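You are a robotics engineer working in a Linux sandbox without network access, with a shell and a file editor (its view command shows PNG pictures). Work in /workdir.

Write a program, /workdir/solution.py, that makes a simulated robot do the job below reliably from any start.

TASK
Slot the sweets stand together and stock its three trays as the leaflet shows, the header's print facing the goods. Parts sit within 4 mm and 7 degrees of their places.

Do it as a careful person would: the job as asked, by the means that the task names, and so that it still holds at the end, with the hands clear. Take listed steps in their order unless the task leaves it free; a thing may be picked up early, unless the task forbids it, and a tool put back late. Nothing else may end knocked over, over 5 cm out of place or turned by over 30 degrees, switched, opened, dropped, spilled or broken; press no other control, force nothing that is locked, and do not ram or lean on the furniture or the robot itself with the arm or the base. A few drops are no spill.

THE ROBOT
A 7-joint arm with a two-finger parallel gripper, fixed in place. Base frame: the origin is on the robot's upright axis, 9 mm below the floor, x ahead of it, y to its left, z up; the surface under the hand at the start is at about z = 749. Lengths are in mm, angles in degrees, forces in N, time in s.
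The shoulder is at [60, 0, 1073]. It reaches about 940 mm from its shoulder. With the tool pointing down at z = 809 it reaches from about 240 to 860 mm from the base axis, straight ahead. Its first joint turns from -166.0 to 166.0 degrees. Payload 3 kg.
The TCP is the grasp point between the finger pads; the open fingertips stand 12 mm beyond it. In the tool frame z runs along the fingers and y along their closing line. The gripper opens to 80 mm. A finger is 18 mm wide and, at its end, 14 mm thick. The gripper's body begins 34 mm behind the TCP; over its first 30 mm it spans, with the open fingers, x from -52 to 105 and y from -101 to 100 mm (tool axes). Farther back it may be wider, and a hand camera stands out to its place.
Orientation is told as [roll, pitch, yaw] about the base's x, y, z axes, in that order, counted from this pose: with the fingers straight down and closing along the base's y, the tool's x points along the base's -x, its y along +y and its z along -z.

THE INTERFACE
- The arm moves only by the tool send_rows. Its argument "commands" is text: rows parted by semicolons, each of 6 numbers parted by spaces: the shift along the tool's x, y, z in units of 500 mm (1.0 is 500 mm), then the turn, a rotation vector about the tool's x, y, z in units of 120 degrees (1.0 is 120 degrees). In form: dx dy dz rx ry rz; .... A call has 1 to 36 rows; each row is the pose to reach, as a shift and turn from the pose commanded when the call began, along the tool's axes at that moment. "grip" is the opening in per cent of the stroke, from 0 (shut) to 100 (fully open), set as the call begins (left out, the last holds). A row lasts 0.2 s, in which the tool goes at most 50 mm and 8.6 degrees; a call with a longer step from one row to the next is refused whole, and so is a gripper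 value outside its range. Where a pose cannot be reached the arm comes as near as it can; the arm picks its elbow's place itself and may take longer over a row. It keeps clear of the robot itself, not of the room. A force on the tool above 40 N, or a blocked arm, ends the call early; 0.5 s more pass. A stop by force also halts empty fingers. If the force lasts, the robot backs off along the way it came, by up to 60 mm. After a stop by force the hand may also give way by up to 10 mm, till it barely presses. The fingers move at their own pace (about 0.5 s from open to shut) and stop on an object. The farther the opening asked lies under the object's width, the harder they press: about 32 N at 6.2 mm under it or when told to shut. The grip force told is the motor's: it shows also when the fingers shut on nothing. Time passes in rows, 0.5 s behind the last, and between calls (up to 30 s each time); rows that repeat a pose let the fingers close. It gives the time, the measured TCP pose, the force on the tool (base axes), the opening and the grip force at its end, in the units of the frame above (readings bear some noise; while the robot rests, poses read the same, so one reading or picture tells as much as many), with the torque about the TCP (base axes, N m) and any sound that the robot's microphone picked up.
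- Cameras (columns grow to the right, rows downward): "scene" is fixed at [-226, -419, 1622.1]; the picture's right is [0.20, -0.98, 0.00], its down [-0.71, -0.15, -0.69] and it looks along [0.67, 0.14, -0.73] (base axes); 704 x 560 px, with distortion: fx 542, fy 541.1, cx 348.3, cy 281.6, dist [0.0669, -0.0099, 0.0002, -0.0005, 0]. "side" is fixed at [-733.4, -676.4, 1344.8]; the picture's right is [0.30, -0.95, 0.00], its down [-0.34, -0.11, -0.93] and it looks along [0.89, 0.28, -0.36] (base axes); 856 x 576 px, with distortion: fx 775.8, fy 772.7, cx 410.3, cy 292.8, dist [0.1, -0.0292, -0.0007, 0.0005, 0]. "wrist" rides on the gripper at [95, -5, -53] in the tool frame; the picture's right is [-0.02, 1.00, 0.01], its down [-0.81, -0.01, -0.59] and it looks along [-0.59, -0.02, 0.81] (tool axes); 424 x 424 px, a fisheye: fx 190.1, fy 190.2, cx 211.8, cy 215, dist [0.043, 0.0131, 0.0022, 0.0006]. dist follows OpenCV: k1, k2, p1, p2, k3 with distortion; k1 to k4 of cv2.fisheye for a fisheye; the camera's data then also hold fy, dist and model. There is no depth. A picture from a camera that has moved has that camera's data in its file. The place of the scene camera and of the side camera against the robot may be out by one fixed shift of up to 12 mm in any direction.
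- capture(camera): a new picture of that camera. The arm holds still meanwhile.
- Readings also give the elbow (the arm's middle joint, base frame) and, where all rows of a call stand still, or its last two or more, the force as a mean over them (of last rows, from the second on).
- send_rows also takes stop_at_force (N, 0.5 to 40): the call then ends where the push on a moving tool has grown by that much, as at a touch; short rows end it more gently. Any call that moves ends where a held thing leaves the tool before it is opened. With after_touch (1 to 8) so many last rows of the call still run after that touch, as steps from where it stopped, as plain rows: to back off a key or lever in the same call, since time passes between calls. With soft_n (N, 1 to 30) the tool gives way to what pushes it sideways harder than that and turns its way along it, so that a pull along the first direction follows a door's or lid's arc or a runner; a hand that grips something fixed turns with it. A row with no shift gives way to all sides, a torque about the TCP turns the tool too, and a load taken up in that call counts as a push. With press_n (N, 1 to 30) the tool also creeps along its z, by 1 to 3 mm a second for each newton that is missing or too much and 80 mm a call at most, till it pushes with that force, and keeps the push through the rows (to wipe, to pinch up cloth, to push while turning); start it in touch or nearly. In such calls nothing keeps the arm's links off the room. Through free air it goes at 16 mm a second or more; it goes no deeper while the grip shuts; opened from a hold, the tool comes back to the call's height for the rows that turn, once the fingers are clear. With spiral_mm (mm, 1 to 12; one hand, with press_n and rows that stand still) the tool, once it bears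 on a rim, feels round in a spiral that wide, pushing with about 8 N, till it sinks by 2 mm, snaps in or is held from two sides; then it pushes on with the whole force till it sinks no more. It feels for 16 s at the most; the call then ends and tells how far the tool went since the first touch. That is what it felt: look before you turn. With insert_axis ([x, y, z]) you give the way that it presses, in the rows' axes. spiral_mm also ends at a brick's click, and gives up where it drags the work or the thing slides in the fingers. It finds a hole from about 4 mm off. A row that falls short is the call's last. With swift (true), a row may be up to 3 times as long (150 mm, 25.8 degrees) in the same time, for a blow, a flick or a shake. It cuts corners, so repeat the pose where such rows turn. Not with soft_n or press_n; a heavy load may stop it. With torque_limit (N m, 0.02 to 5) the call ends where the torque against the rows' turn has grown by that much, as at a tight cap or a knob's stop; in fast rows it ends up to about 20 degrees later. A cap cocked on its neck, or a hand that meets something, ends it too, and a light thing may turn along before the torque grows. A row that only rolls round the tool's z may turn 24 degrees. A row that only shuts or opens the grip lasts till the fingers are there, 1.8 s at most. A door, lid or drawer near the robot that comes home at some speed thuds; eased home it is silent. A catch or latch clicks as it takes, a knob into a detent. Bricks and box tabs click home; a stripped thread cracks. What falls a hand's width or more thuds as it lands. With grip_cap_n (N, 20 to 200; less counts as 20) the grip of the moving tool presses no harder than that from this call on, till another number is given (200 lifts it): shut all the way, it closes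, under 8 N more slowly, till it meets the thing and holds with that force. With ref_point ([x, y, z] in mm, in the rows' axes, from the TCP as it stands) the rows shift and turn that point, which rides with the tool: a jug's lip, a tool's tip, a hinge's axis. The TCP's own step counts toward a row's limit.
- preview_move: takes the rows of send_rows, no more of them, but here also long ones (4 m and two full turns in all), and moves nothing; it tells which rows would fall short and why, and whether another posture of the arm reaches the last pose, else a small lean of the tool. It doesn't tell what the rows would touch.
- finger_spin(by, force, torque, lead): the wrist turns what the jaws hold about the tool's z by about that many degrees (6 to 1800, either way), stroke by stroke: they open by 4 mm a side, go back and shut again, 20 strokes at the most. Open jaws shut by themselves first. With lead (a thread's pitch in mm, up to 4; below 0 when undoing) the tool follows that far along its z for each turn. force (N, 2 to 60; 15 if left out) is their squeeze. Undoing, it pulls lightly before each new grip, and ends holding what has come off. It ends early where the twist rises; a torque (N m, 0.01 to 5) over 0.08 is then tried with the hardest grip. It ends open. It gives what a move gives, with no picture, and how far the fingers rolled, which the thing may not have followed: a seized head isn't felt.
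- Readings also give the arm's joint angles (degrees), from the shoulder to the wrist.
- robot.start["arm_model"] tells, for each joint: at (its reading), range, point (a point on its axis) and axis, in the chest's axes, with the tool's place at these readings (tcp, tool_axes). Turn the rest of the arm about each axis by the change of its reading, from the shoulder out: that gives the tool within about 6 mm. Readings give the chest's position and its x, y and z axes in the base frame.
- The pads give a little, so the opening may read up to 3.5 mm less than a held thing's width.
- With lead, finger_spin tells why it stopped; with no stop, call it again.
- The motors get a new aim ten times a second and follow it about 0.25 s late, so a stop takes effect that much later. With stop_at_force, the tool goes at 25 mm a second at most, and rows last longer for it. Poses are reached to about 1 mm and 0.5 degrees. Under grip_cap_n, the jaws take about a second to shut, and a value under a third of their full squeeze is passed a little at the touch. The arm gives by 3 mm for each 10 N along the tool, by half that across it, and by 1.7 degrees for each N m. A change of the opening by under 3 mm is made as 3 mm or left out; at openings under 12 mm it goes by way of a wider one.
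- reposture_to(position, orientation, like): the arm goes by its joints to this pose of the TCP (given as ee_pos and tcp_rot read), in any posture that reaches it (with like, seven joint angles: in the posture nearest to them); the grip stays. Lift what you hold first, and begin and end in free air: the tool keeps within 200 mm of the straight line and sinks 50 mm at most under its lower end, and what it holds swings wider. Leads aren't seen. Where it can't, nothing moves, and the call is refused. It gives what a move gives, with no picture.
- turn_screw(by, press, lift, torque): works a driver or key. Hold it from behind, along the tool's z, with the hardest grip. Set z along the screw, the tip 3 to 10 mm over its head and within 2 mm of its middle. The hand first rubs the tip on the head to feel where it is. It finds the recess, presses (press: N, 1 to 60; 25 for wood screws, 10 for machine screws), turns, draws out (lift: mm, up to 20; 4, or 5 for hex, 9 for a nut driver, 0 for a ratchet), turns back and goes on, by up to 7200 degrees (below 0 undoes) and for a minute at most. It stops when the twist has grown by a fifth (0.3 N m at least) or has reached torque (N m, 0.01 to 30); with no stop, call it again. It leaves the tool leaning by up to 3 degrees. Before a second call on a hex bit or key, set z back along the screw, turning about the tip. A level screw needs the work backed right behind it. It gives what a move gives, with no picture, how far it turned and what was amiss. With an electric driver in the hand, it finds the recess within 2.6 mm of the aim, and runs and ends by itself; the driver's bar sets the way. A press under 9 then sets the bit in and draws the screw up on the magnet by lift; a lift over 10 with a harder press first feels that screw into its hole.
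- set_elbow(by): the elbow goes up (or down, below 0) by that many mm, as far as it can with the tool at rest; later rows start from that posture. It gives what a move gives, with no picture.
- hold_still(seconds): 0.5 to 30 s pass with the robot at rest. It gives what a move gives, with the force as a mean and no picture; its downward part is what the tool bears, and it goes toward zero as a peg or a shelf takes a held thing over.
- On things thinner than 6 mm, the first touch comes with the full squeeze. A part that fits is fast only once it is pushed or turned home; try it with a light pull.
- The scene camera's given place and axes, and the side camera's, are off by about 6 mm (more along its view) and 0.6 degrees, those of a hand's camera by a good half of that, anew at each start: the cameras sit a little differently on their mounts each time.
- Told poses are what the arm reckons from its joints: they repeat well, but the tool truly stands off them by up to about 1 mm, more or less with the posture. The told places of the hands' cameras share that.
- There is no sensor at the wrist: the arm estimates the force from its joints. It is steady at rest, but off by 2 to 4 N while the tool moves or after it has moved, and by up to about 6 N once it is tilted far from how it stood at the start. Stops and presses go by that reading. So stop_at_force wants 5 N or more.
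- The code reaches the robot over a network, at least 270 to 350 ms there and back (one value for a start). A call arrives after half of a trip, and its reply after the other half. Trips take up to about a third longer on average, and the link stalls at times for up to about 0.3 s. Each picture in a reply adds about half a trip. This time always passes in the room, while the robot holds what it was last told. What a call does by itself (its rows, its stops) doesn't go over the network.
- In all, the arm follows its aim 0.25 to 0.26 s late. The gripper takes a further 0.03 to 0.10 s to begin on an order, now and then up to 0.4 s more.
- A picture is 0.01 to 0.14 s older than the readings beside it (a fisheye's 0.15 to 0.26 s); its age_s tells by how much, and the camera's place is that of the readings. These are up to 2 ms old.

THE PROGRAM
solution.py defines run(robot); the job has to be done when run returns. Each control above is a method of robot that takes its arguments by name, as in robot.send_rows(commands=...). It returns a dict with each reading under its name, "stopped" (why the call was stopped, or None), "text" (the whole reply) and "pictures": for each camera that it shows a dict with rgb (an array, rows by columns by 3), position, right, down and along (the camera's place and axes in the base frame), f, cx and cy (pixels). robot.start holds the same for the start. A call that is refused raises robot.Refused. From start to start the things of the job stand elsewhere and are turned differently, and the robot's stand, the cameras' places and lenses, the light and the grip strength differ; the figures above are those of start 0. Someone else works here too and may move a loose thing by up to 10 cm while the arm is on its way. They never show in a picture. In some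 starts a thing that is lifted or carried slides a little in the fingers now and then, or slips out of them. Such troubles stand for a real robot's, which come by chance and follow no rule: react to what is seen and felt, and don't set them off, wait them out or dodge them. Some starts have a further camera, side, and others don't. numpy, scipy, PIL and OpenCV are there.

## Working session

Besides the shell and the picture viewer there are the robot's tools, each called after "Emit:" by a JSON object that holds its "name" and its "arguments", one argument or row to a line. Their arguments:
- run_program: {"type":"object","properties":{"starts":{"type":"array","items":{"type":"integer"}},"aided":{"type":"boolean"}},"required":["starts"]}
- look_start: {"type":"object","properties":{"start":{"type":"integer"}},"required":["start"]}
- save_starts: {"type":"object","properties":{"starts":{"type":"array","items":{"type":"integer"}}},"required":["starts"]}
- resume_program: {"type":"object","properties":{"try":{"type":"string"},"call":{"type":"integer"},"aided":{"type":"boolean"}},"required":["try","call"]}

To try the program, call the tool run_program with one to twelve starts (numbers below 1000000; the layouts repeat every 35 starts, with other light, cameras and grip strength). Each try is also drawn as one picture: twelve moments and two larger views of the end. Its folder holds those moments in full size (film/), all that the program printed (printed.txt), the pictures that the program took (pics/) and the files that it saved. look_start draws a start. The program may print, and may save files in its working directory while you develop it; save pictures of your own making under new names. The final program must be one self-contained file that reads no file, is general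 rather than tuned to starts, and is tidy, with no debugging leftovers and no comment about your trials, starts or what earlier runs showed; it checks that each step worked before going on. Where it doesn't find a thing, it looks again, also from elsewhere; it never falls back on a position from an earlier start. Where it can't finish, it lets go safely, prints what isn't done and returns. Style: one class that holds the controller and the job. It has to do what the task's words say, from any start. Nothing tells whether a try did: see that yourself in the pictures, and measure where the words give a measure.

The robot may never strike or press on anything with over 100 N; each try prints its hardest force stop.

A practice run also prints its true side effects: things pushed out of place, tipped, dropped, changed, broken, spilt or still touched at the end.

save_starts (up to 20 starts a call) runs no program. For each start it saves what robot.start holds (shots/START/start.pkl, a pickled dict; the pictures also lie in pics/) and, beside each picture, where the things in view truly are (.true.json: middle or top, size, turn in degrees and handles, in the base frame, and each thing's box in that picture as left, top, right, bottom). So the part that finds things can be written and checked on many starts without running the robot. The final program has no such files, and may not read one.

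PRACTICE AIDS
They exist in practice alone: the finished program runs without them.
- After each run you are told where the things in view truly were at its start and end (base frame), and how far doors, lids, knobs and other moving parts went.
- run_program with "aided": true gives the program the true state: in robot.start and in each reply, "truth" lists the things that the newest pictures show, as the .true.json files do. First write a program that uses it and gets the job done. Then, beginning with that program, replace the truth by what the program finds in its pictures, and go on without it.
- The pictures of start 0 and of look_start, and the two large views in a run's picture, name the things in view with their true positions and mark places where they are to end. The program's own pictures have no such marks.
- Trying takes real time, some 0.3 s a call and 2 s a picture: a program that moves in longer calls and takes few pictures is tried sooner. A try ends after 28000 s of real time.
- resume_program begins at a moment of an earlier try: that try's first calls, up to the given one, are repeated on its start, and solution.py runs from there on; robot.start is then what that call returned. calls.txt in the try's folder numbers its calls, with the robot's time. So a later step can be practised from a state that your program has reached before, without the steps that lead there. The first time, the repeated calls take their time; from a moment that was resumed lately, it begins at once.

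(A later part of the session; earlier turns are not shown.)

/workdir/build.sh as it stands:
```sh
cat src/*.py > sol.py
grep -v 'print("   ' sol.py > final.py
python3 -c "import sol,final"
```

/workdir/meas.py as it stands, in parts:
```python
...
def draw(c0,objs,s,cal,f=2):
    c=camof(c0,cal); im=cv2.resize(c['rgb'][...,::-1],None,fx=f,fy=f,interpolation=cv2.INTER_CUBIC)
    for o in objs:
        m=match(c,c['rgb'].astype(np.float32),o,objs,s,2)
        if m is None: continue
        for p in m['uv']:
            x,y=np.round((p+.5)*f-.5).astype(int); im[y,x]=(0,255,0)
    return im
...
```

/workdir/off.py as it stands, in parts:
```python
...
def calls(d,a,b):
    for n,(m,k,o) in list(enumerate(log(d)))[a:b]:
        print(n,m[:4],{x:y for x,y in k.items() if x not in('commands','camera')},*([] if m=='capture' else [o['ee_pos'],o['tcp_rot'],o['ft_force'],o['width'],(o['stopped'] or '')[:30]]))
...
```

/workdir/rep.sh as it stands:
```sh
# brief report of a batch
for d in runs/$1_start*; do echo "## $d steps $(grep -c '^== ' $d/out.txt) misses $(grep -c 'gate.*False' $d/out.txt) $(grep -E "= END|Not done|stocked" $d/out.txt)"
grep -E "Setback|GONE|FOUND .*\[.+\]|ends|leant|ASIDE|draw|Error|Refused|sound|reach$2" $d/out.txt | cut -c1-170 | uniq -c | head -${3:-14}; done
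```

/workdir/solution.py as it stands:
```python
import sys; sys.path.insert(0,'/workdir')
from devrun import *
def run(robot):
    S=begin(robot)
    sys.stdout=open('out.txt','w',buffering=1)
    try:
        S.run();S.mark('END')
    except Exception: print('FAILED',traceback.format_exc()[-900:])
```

View /workdir/v/a.png

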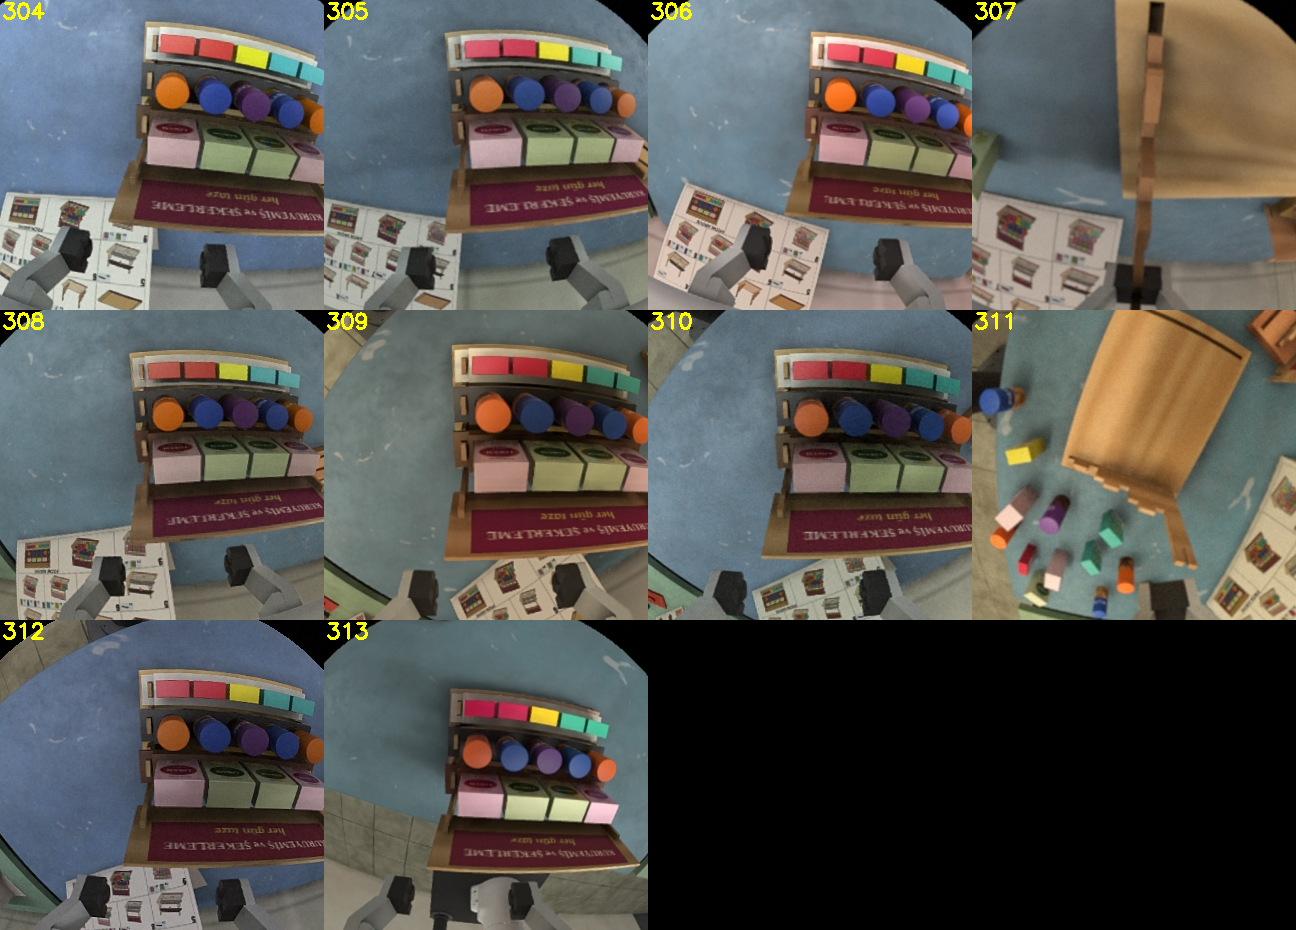

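Emit:
{"name": "run_program", "arguments": {
  "starts": [311,307,346,381,342,416]
}}

```text
start 311: the program ran to its end; ended at 1426 s after 579 calls; force stops 1, the hardest at 40 N; side effects: none; picture: runs/082_start311/film.png
truly, at the start (base frame, mm): side board middle [788.0, 433.0, 837.0], turned -1.0 degrees; side board middle [823.0, 432.0, 837.0], turned -1.0 degrees; white stand tray middle [672.0, 542.0, 753.0], turned -78.0 degrees; mint gum pack middle [646.0, -148.0, 773.0], turned 133.0 degrees; mint gum pack middle [662.0, -63.0, 773.0], turned -36.0 degrees; lemon drop pack middle [489.0, 30.0, 773.0], turned -154.0 degrees; cherry drop pack middle [852.0, -52.0, 773.0], turned 101.0 degrees; cherry drop pack middle [416.0, 279.0, 773.0], turned -37.0 degrees; black stand tray middle [505.0, 535.0, 753.0], turned -80.0 degrees; hazelnut tube middle [724.0, -164.0, 781.0], turned 68.0 degrees; peanut tube middle [700.0, -290.0, 781.0], turned -154.0 degrees; raisin tube middle [560.0, -62.0, 781.0], turned -106.0 degrees; peanut tube middle [441.0, 100.0, 781.0], turned 147.0 degrees; hazelnut tube middle [465.0, -142.0, 781.0], turned -101.0 degrees; brown stand tray middle [432.0, 467.0, 753.0], turned -80.0 degrees; rose delight pack middle [851.0, 68.0, 780.0], turned -5.0 degrees
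truly, at the end (base frame, mm): side board middle [645.0, 33.0, 836.0], turned -91.0 degrees; side board middle [651.0, 277.0, 836.0], turned -91.0 degrees; white stand tray middle [582.0, 157.0, 783.0], turned -91.0 degrees; mint gum pack middle [585.0, 247.0, 807.0], turned 89.0 degrees; mint gum pack middle [584.0, 202.0, 807.0], turned -92.0 degrees; lemon drop pack middle [582.0, 157.0, 807.0], turned -91.0 degrees; cherry drop pack middle [581.0, 112.0, 807.0], turned -91.0 degrees; cherry drop pack middle [581.0, 67.0, 807.0], turned 89.0 degrees; black stand tray middle [634.0, 156.0, 813.0], turned -92.0 degrees; hazelnut tube middle [637.0, 245.0, 845.0], turned 97.0 degrees; peanut tube middle [635.0, 201.0, 845.0], turned -96.0 degrees; raisin tube middle [635.0, 156.0, 845.0], turned -58.0 degrees; peanut tube middle [633.0, 110.0, 845.0], turned 176.0 degrees; hazelnut tube middle [632.0, 65.0, 845.0], turned -83.0 degrees; brown stand tray middle [686.0, 154.0, 843.0], turned -91.0 degrees; rose delight pack middle [685.0, 69.0, 875.0], turned 89.0 degrees

start 307: the program ran to its end; ended at 1545 s after 640 calls; force stops 0; side effects: none; picture: runs/082_start307/film.png
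truly, at the start (base frame, mm): side board middle [260.0, 762.0, 835.0], turned 64.0 degrees; side board middle [274.0, 791.0, 835.0], turned 64.0 degrees; white stand tray middle [166.0, 462.0, 757.0], turned 144.0 degrees; mint gum pack middle [651.0, 270.0, 775.0], turned -65.0 degrees; mint gum pack middle [660.0, 421.0, 775.0], turned -158.0 degrees; lemon drop pack middle [795.0, 207.0, 775.0], turned 176.0 degrees; cherry drop pack middle [614.0, 374.0, 775.0], turned -109.0 degrees; cherry drop pack middle [333.0, 336.0, 775.0], turned -175.0 degrees; black stand tray middle [65.0, 655.0, 757.0], turned 153.0 degrees; hazelnut tube middle [814.0, 352.0, 782.0], turned -133.0 degrees; peanut tube middle [576.0, 550.0, 782.0], turned -45.0 degrees; raisin tube middle [500.0, 343.0, 782.0], turned -58.0 degrees; peanut tube middle [424.0, 257.0, 782.0], turned 110.0 degrees; hazelnut tube middle [523.0, 210.0, 782.0], turned 21.0 degrees; brown stand tray middle [79.0, 768.0, 757.0], turned -30.0 degrees; rose delight pack middle [583.0, 269.0, 782.0], turned 115.0 degrees
truly, at the end (base frame, mm): side board middle [507.0, 503.0, 834.0], turned -19.0 degrees; side board middle [294.0, 577.0, 834.0], turned -19.0 degrees; white stand tray middle [380.0, 483.0, 784.0], turned -19.0 degrees; mint gum pack middle [302.0, 511.0, 807.0], turned -20.0 degrees; mint gum pack middle [341.0, 496.0, 807.0], turned 160.0 degrees; lemon drop pack middle [381.0, 482.0, 807.0], turned 160.0 degrees; cherry drop pack middle [420.0, 468.0, 807.0], turned 161.0 degrees; cherry drop pack middle [460.0, 455.0, 807.0], turned 160.0 degrees; black stand tray middle [396.0, 528.0, 812.0], turned -19.0 degrees; hazelnut tube middle [475.0, 499.0, 842.0], turned -42.0 degrees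; peanut tube middle [356.0, 541.0, 842.0], turned 15.0 degrees; raisin tube middle [395.0, 527.0, 842.0], turned -67.0 degrees; peanut tube middle [435.0, 513.0, 842.0], turned -70.0 degrees; hazelnut tube middle [317.0, 555.0, 842.0], turned 61.0 degrees; brown stand tray middle [412.0, 574.0, 840.0], turned -19.0 degrees; rose delight pack middle [485.0, 548.0, 870.0], turned -19.0 degrees

start 346: the program ran to its end; ended at 1274 s after 531 calls; force stops 0; side effects: none; picture: runs/082_start346/film.png
truly, at the start (base frame, mm): side board middle [788.0, 433.0, 837.0], turned -1.0 degrees; side board middle [823.0, 432.0, 837.0], turned -1.0 degrees; white stand tray middle [672.0, 542.0, 753.0], turned -78.0 degrees; mint gum pack middle [646.0, -148.0, 773.0], turned 133.0 degrees; mint gum pack middle [662.0, -63.0, 773.0], turned -36.0 degrees; lemon drop pack middle [489.0, 30.0, 773.0], turned -154.0 degrees; cherry drop pack middle [852.0, -52.0, 773.0], turned 101.0 degrees; cherry drop pack middle [416.0, 279.0, 773.0], turned -37.0 degrees; black stand tray middle [505.0, 535.0, 753.0], turned -80.0 degrees; hazelnut tube middle [724.0, -164.0, 781.0], turned 68.0 degrees; peanut tube middle [700.0, -290.0, 781.0], turned -154.0 degrees; raisin tube middle [560.0, -62.0, 781.0], turned -106.0 degrees; peanut tube middle [441.0, 100.0, 781.0], turned 147.0 degrees; hazelnut tube middle [465.0, -142.0, 781.0], turned -101.0 degrees; brown stand tray middle [432.0, 467.0, 753.0], turned -80.0 degrees; rose delight pack middle [851.0, 68.0, 780.0], turned -5.0 degrees
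truly, at the end (base frame, mm): side board middle [644.0, 33.0, 836.0], turned -91.0 degrees; side board middle [650.0, 277.0, 836.0], turned -91.0 degrees; white stand tray middle [582.0, 157.0, 783.0], turned -92.0 degrees; mint gum pack middle [583.0, 248.0, 807.0], turned 89.0 degrees; mint gum pack middle [583.0, 202.0, 807.0], turned -91.0 degrees; lemon drop pack middle [582.0, 158.0, 807.0], turned -91.0 degrees; cherry drop pack middle [580.0, 113.0, 807.0], turned 88.0 degrees; cherry drop pack middle [580.0, 68.0, 807.0], turned 88.0 degrees; black stand tray middle [634.0, 155.0, 813.0], turned -91.0 degrees; hazelnut tube middle [636.0, 244.0, 845.0], turned 97.0 degrees; peanut tube middle [635.0, 199.0, 845.0], turned -95.0 degrees; raisin tube middle [635.0, 155.0, 845.0], turned -58.0 degrees; peanut tube middle [633.0, 110.0, 845.0], turned 176.0 degrees; hazelnut tube middle [631.0, 66.0, 845.0], turned -83.0 degrees; brown stand tray middle [686.0, 154.0, 843.0], turned -91.0 degrees; rose delight pack middle [683.0, 70.0, 875.0], turned 88.0 degrees

start 381: the program ran to its end; ended at 1288 s after 526 calls; force stops 0; side effects: none; picture: runs/082_start381/film.png
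truly, at the start (base frame, mm): side board middle [788.0, 433.0, 837.0], turned -1.0 degrees; side board middle [823.0, 432.0, 837.0], turned -1.0 degrees; white stand tray middle [672.0, 542.0, 753.0], turned -78.0 degrees; mint gum pack middle [646.0, -148.0, 773.0], turned 133.0 degrees; mint gum pack middle [662.0, -63.0, 773.0], turned -36.0 degrees; lemon drop pack middle [489.0, 30.0, 773.0], turned -154.0 degrees; cherry drop pack middle [852.0, -52.0, 773.0], turned 101.0 degrees; cherry drop pack middle [416.0, 279.0, 773.0], turned -37.0 degrees; black stand tray middle [505.0, 535.0, 753.0], turned -80.0 degrees; hazelnut tube middle [724.0, -164.0, 781.0], turned 68.0 degrees; peanut tube middle [700.0, -290.0, 781.0], turned -154.0 degrees; raisin tube middle [560.0, -62.0, 781.0], turned -106.0 degrees; peanut tube middle [441.0, 100.0, 781.0], turned 147.0 degrees; hazelnut tube middle [465.0, -142.0, 781.0], turned -101.0 degrees; brown stand tray middle [432.0, 467.0, 753.0], turned -80.0 degrees; rose delight pack middle [851.0, 68.0, 780.0], turned -5.0 degrees
truly, at the end (base frame, mm): side board middle [647.0, 34.0, 836.0], turned -91.0 degrees; side board middle [652.0, 277.0, 836.0], turned -91.0 degrees; white stand tray middle [584.0, 156.0, 783.0], turned -91.0 degrees; mint gum pack middle [586.0, 247.0, 807.0], turned 89.0 degrees; mint gum pack middle [585.0, 201.0, 807.0], turned -91.0 degrees; lemon drop pack middle [584.0, 156.0, 807.0], turned -91.0 degrees; cherry drop pack middle [583.0, 112.0, 807.0], turned 89.0 degrees; cherry drop pack middle [582.0, 67.0, 807.0], turned 89.0 degrees; black stand tray middle [636.0, 156.0, 813.0], turned -91.0 degrees; hazelnut tube middle [639.0, 246.0, 845.0], turned 97.0 degrees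; peanut tube middle [638.0, 201.0, 845.0], turned -95.0 degrees; raisin tube middle [637.0, 156.0, 845.0], turned -58.0 degrees; peanut tube middle [635.0, 111.0, 845.0], turned 176.0 degrees; hazelnut tube middle [634.0, 66.0, 845.0], turned -72.0 degrees; brown stand tray middle [688.0, 155.0, 843.0], turned -91.0 degrees; rose delight pack middle [687.0, 72.0, 875.0], turned 89.0 degrees

start 342: the program ran to its end; ended at 1485 s after 620 calls; force stops 0; side effects: none; picture: runs/082_start342/film.png
truly, at the start (base frame, mm): side board middle [260.0, 762.0, 835.0], turned 64.0 degrees; side board middle [274.0, 791.0, 835.0], turned 64.0 degrees; white stand tray middle [166.0, 462.0, 757.0], turned 144.0 degrees; mint gum pack middle [651.0, 270.0, 775.0], turned -65.0 degrees; mint gum pack middle [660.0, 421.0, 775.0], turned -158.0 degrees; lemon drop pack middle [795.0, 207.0, 775.0], turned 176.0 degrees; cherry drop pack middle [614.0, 374.0, 775.0], turned -109.0 degrees; cherry drop pack middle [333.0, 336.0, 775.0], turned -175.0 degrees; black stand tray middle [65.0, 655.0, 757.0], turned 153.0 degrees; hazelnut tube middle [814.0, 352.0, 782.0], turned -133.0 degrees; peanut tube middle [576.0, 550.0, 782.0], turned -45.0 degrees; raisin tube middle [500.0, 343.0, 782.0], turned -58.0 degrees; peanut tube middle [424.0, 257.0, 782.0], turned 110.0 degrees; hazelnut tube middle [523.0, 210.0, 782.0], turned 21.0 degrees; brown stand tray middle [79.0, 768.0, 757.0], turned -30.0 degrees; rose delight pack middle [583.0, 269.0, 782.0], turned 115.0 degrees
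truly, at the end (base frame, mm): side board middle [496.0, 510.0, 834.0], turned -19.0 degrees; side board middle [282.0, 582.0, 834.0], turned -19.0 degrees; white stand tray middle [369.0, 488.0, 784.0], turned -19.0 degrees; mint gum pack middle [291.0, 515.0, 807.0], turned -18.0 degrees; mint gum pack middle [330.0, 501.0, 807.0], turned 162.0 degrees; lemon drop pack middle [369.0, 488.0, 807.0], turned 161.0 degrees; cherry drop pack middle [409.0, 475.0, 807.0], turned 161.0 degrees; cherry drop pack middle [448.0, 461.0, 807.0], turned 162.0 degrees; black stand tray middle [385.0, 533.0, 812.0], turned -19.0 degrees; hazelnut tube middle [464.0, 506.0, 842.0], turned -42.0 degrees; peanut tube middle [424.0, 521.0, 842.0], turned -64.0 degrees; raisin tube middle [384.0, 534.0, 842.0], turned -67.0 degrees; peanut tube middle [346.0, 546.0, 842.0], turned 31.0 degrees; hazelnut tube middle [306.0, 559.0, 842.0], turned 62.0 degrees; brown stand tray middle [400.0, 580.0, 840.0], turned 161.0 degrees; rose delight pack middle [474.0, 555.0, 870.0], turned -19.0 degrees

start 416: the program ran to its end; ended at 1613 s after 665 calls; force stops 1, the hardest at 40 N; side effects: none; picture: runs/082_start416/film.png
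truly, at the start (base frame, mm): side board middle [788.0, 433.0, 837.0], turned -1.0 degrees; side board middle [823.0, 432.0, 837.0], turned -1.0 degrees; white stand tray middle [672.0, 542.0, 753.0], turned -78.0 degrees; mint gum pack middle [646.0, -148.0, 773.0], turned 133.0 degrees; mint gum pack middle [662.0, -63.0, 773.0], turned -36.0 degrees; lemon drop pack middle [489.0, 30.0, 773.0], turned -154.0 degrees; cherry drop pack middle [852.0, -52.0, 773.0], turned 101.0 degrees; cherry drop pack middle [416.0, 279.0, 773.0], turned -37.0 degrees; black stand tray middle [505.0, 535.0, 753.0], turned -80.0 degrees; hazelnut tube middle [724.0, -164.0, 781.0], turned 68.0 degrees; peanut tube middle [700.0, -290.0, 781.0], turned -154.0 degrees; raisin tube middle [560.0, -62.0, 781.0], turned -106.0 degrees; peanut tube middle [441.0, 100.0, 781.0], turned 147.0 degrees; hazelnut tube middle [465.0, -142.0, 781.0], turned -101.0 degrees; brown stand tray middle [432.0, 467.0, 753.0], turned -80.0 degrees; rose delight pack middle [851.0, 68.0, 780.0], turned -5.0 degrees
truly, at the end (base frame, mm): side board middle [642.0, 34.0, 836.0], turned -92.0 degrees; side board middle [650.0, 278.0, 836.0], turned -92.0 degrees; white stand tray middle [581.0, 158.0, 783.0], turned -92.0 degrees; mint gum pack middle [583.0, 248.0, 807.0], turned 88.0 degrees; mint gum pack middle [582.0, 202.0, 807.0], turned 88.0 degrees; lemon drop pack middle [581.0, 159.0, 807.0], turned -92.0 degrees; cherry drop pack middle [579.0, 113.0, 807.0], turned 88.0 degrees; cherry drop pack middle [577.0, 68.0, 807.0], turned 88.0 degrees; black stand tray middle [632.0, 157.0, 813.0], turned -92.0 degrees; hazelnut tube middle [635.0, 247.0, 845.0], turned 97.0 degrees;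 peanut tube middle [633.0, 202.0, 845.0], turned -96.0 degrees; raisin tube middle [632.0, 156.0, 845.0], turned -58.0 degrees; peanut tube middle [631.0, 113.0, 845.0], turned 176.0 degrees; hazelnut tube middle [630.0, 68.0, 845.0], turned -83.0 degrees; brown stand tray middle [684.0, 155.0, 843.0], turned -92.0 degrees; rose delight pack middle [682.0, 71.0, 875.0], turned 89.0 degrees
```

```bash
cd /workdir && sh rep.sh 082 "|effort|force on the tool" 22
```

```text
## runs/082_start307 steps 26 misses 6 The stand is built and stocked.
== END @640 t=1545 cpu=235
      1    effort 1037
      1    draw [-33. -19.   0.   0.   0. -11.] 52
      1    effort 44
      1 ASIDE pistachio pack True
      1 ASIDE peanut tube True
      1 GONE [('brown tray', [78.0, 768.0])] 201
      1 Setback: things have moved round the brown tray
      1 GONE [('brown tray', [78.0, 768.0])] 211
      1 FOUND True [('brown tray', [-9.7, 801.4, 747.1, 0.0, 0.0, 59.5])]
      1 Setback: the header does not sit right
      1    leant -3.2
      1 Setback: the rose pack slipped out
      1 FOUND True [('rose pack', [567.1, 260.1, 762.4, 153.3, 89.8, -0.7])]
      1 ASIDE rose pack True
## runs/082_start311 steps 22 misses 1 The stand is built and stocked.
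== END @579 t=1425 cpu=247
      1    effort 2028
      1    draw [-33. -19.   0.   0.   0. -22.] 64
      1   !47 [0.4, 0.1, -0.8] ['out of reach, approached as far as the arm can: row 5 (row 5: the arm is stretched; short by 1.0 mm and 4.0 degrees)']
      1   !48 [0.1, 0.8, -1.9] ['out of reach, approached as far as the arm can: row 1 (row 1: the arm is stretched; short by 3.0 mm and 4.0 degrees)']
      1 GONE [('rack', [789.0, 413.0])] 60
      1    effort 2015
      1    draw [-13.  -6.   0.   0.   0.  -8.] 63
      1    effort 54
      1 ASIDE rose pack True
      1 ASIDE cherry pack True
      1    ends [ 0.3 11.9]
      1   !126 [0.0, 0.1, 1.1] ['stops so far: 1, the hardest at 40 N', 'stopped in row 12: the force on the tool passed its limit at 40 N (the readings are from after the stop)'
      1    leant -3.7
      1    leant -4.3
## runs/082_start342 steps 27 misses 2 The stand is built and stocked.
== END @620 t=1485 cpu=222
      1    effort 1038
      1    draw [-33. -19.   0.   0.   0. -11.] 51
      1    effort 46
      1 ASIDE pistachio pack True
      1 ASIDE peanut tube True
      1 Setback: the white tray slipped out
      1 FOUND True [('white tray', [162.3, 458.1, 747.0, 0.0, 0.0, 53.5])]
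      1 Setback: the white tray slipped out
      1 FOUND True [('white tray', [162.5, 458.7, 747.0, 0.0, 0.0, 54.0])]
      1 Setback: the rose pack slipped out
      1 FOUND True [('rose pack', [609.1, 309.9, 761.6, -74.7, 89.9, -1.5])]
      2 ASIDE rose pack True
## runs/082_start346 steps 22 misses 2 The stand is built and stocked.
== END @531 t=1274 cpu=210
      1    effort 2028
      1    draw [-33. -19.   0.   0.   0. -22.] 65
      1   !48 [2.0, 2.5, 0.9] ['out of reach, approached as far as the arm can: row 5 (row 5: the arm is stretched; short by 3.0 mm and 6.0 degrees)']
      1   !49 [2.8, 2.1, 1.0] ['out of reach, approached as far as the arm can: row 2 (row 2: the arm is stretched; short by 2.0 mm and 5.0 degrees)']
      1 GONE [('rack', [790.0, 414.0])] 61
      1    effort 73
      1 ASIDE rose pack True
      1 ASIDE cherry pack True
## runs/082_start381 steps 22 misses 2 The stand is built and stocked.
== END @526 t=1288 cpu=213
      1    effort 2028
      1    draw [-33. -19.   0.   0.   0. -22.] 63
      1   !48 [-0.2, -0.5, -2.0] ['out of reach, approached as far as the arm can: row 5 (row 5: the arm is stretched; short by 2.0 mm and 6.0 degrees)']
      1   !49 [0.1, -0.9, -1.8] ['out of reach, approached as far as the arm can: row 2 (row 2: the arm is stretched; short by 3.0 mm and 5.0 degrees)']
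      1 GONE [('rack', [790.0, 414.0])] 61
      1    effort 71
      1 ASIDE rose pack True
      1 ASIDE cherry pack True
## runs/082_start416 steps 26 misses 5 The stand is built and stocked.
== END @665 t=1613 cpu=329
      1    effort 2028
      1    draw [-33. -19.   0.   0.   0. -22.] 65
      1   !47 [-0.8, 3.1, -0.3] ['out of reach, approached as far as the arm can: row 4 (row 4: the arm is stretched; short by 1.0 mm and 4.0 degrees)']
      1   !48 [0.5, 3.7, 2.4] ['out of reach, approached as far as the arm can: row 1 (row 1: the arm is stretched; short by 1.0 mm and 3.0 degrees)']
      1 GONE [('rack', [790.0, 413.0])] 60
      1    effort 2017
      1    draw [-13. -10.   0.   0.   0.  -8.] 65
      1    effort 55
      1 ASIDE rose pack True
      1 ASIDE cherry pack True
      1 Setback: the side board slipped out
      1    effort 54
      1    ends [3.9 4.4]
      1   !145 [0.0, -0.9, 2.0] ['stops so far: 1, the hardest at 40 N', 'stopped in row 12: the force on the tool passed its limit at 40 N (the readings are from after the stop)
      1    leant -4.6
      1    leant -2.6
      1 Setback: the cherry pack slipped out
      1 FOUND True [('cherry pack', [389.5, 204.5, 752.6, 3.9, 89.2, 56.2])]
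      1 ASIDE cherry pack True
      1 GONE [('cherry pack', [471.0, 490.0])] 451
      1 Setback: things have moved round the cherry pack
```

```bash
cd /workdir && grep -B9 -A5 '!126' runs/082_start311/out.txt | cut -c1-170; echo; grep -B8 -A4 '!145' runs/082_start416/out.txt | cut -c1-170; tail -3 runs/082_start416/out.txt; grep -h -c "stops so far" runs/06[2378]_*/out.txt | sort | uniq -c; python3 - <<'E'
from off import *
calls('082_start311',123,128);calls('082_start416',142,147)
E
```

```text
  !100 [-0.1, 0.9, 1.4] ['stopped in row 13: F']
ASIDE cherry pack True
== side board @102 t=320 cpu=119
   plan side board cost 14.3 open 18/10 rise 0.0 [20.0, 0.0, 92.0, 0.0, -20.0, 0.0] [830.0, 32.0, -234.0, 9.0, -18.0, 35.0]
   width 5.8 6.0 20.8
   gate [0 0] [0. 0.] True [ 0.7  0.2 -5.5] 4.8
   off [ 2.4  0.4  3.2  0.2 -0.7 -0.1] [-4.7, 0.3, 13.0]
   SLID 120 [-0.5, 0.1, -1.4, 0.0, 4.4, 0.1]
   ends [ 0.3 11.9]
  !126 [0.0, 0.1, 1.1] ['stops so far: 1, the hardest at 40 N', 'stopped in row 12: the force on the tool passed its limit at 40 N (the readings are from after the stop)'
   press 25 [ 517.    4. -275.   -0.    0.   40.] [ 0.5 -0.2  0.3] [0.0, 0.1, 1.1]
   sits side board [0.94 0.79] [-0.2  0.  -0. ] [ 1.2 -0. ]
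   leant -3.7
   plan side board cost 12.2 open 18/10 rise 0.0 [77.0, 0.0, 172.0, 0.0, 0.0, 0.0] [662.0, 2.0, -155.0, 2.0, -0.0, -4.0]
   width 6.0 6.0 21.6

   effort 54
== side board @122 t=354 cpu=183
   plan side board cost 14.2 open 12/10 rise 0.0 [20.0, 0.0, 92.0, 0.0, -20.0, 0.0] [834.0, 32.0, -234.0, 11.0, -16.0, 35.0]
   width 5.7 6.0 28.0
   SLID 132 [2.0, 0.1, 5.7, 0.0, 0.1, -0.0]
   gate [0 0] [0. 0.] True [ 1.1  0.6 -4.8] 7.2
   off [-0.   0.6  3.6 -0.   0.   0.1] [-3.9, 1.0, 15.8]
   ends [3.9 4.4]
  !145 [0.0, -0.9, 2.0] ['stops so far: 1, the hardest at 40 N', 'stopped in row 12: the force on the tool passed its limit at 40 N (the readings are from after the stop)
   press 25 [ 522.    4. -275.   -0.    0.   40.] [-1.  -0.9  0.4] [0.0, -0.9, 2.0]
   sits side board [0.91 0.8 ] [-0. -0. -0.] [ 1.5 -0. ]
   leant -4.6
   plan side board cost 12.4 open 18/10 rise 0.0 [77.0, 0.0, 172.0, 0.0, 0.0, 0.0] [660.0, 2.0, -155.0, 2.0, -0.0, -4.0]
   print 0.64 0.0
The stand is built and stocked.
== END @665 t=1613 cpu=329
     42 0
      1 1
      3 4
      2 5
123 send {} [576.1, 35.0, 846.0] [-0.2, 0.0, 44.0] [0.5, 0.2, -0.2] 15.8 
124 send {} [575.6, 34.6, 828.3] [-0.2, 0.0, 43.9] [0.0, 0.1, 1.3] 15.8 
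125 send {'grip': 0.0} [575.6, 34.6, 828.4] [-0.2, 0.0, 43.9] [0.0, 0.1, 1.3] 0.0 
126 send {'stop_at_force': 25} [576.3, 34.9, 798.8] [0.2, -0.2, 43.9] [0.0, 0.1, 1.1] 0.0 stopped in row 12: the force o
127 send {} [576.0, 34.8, 828.5] [0.2, -0.2, 44.0] [1.2, 1.9, -0.5] 0.0 
142 send {} [580.8, 35.8, 846.4] [-0.2, 0.1, 44.1] [0.8, 0.8, 0.9] 16.5 
143 send {} [580.1, 36.7, 828.4] [0.3, 0.1, 44.1] [-1.0, -0.1, 2.3] 16.5 
144 send {'grip': 0.0} [580.1, 36.8, 828.4] [0.3, 0.0, 43.6] [-1.8, -1.0, 1.8] 0.0 
145 send {'stop_at_force': 25} [579.2, 35.4, 798.9] [-0.2, 0.0, 44.0] [0.0, -0.9, 2.0] 0.0 stopped in row 12: the force o
146 send {} [579.2, 35.3, 828.8] [-0.3, 0.0, 44.1] [-2.6, -1.8, -1.9] 0.0 
```

```bash
cd /workdir && sh build.sh && cp final.py solution.py && cp final.py /tmp/final_083.py && awk 'length>120' solution.py | wc -l && diff /tmp/final_078.py solution.py; ls -d runs/*start31[4-9] runs/*start32[0-9] 2>/dev/null
```

```text
0
1218c1218
<     def fit_resting(self, part, views, spread):
---
>     def fit_resting(self, part, views, spread, far=0):
1223c1223
<             fits.append((self.fit([[part]], views, spread, NEAR)[0] - 0.03 * bool(lean), part.pose))
---
>             fits.append((self.refit([part], views, spread, far) - 0.03 * bool(lean), part.pose))
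1365c1365,1366
<         """Looks round a place, then farther afield, till every thing is known again."""
---
>         """Looks round a place, then farther afield, till every thing is known again. How the parts
>         stand in the rack's slots can be told only from close by."""
1377,1378c1378,1379
<             for part in self.group_of(self.rack):
<                 self.refit([part], self.nearest(views, part.pose),
---
>             for part in self.group_of(self.rack) if norm(self.rack.pose[:3, 3] - place) < 200 else ():
>                 self.refit([part], self.showing([part], views[:3], len(part.shape.points) / 6),
1468c1469
<                     or self.fit_resting(part, [view], HANDLING[part.shape].rest) < 0.5
---
>                     or self.fit_resting(part, [view], HANDLING[part.shape].rest, 15 * (part.shape is BOARD)) < 0.5
1873,1874c1874,1877
<             self.rack_home = inv(self.rack.pose) @ home
<             self.take_stock(self.rack.pose[:3, 3])
---
>             try:
>                 self.take_stock(self.rack.pose[:3, 3])
>             finally:
>                 self.rack_home = inv(self.rack.pose) @ home
1975c1978
<         """Does the next piece of the job."""
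---
>         """Does the next piece of the job. The rack follows the hand only loosely, so it may take several draws."""
1980,1981c1983,1985
<         if len(self.group_of(self.rack)) == 4:
<             self.draw_rack()
---
>         for _ in range(3):
>             if len(self.group_of(self.rack)) < 4 or not self.draw_rack():
>                 break
```

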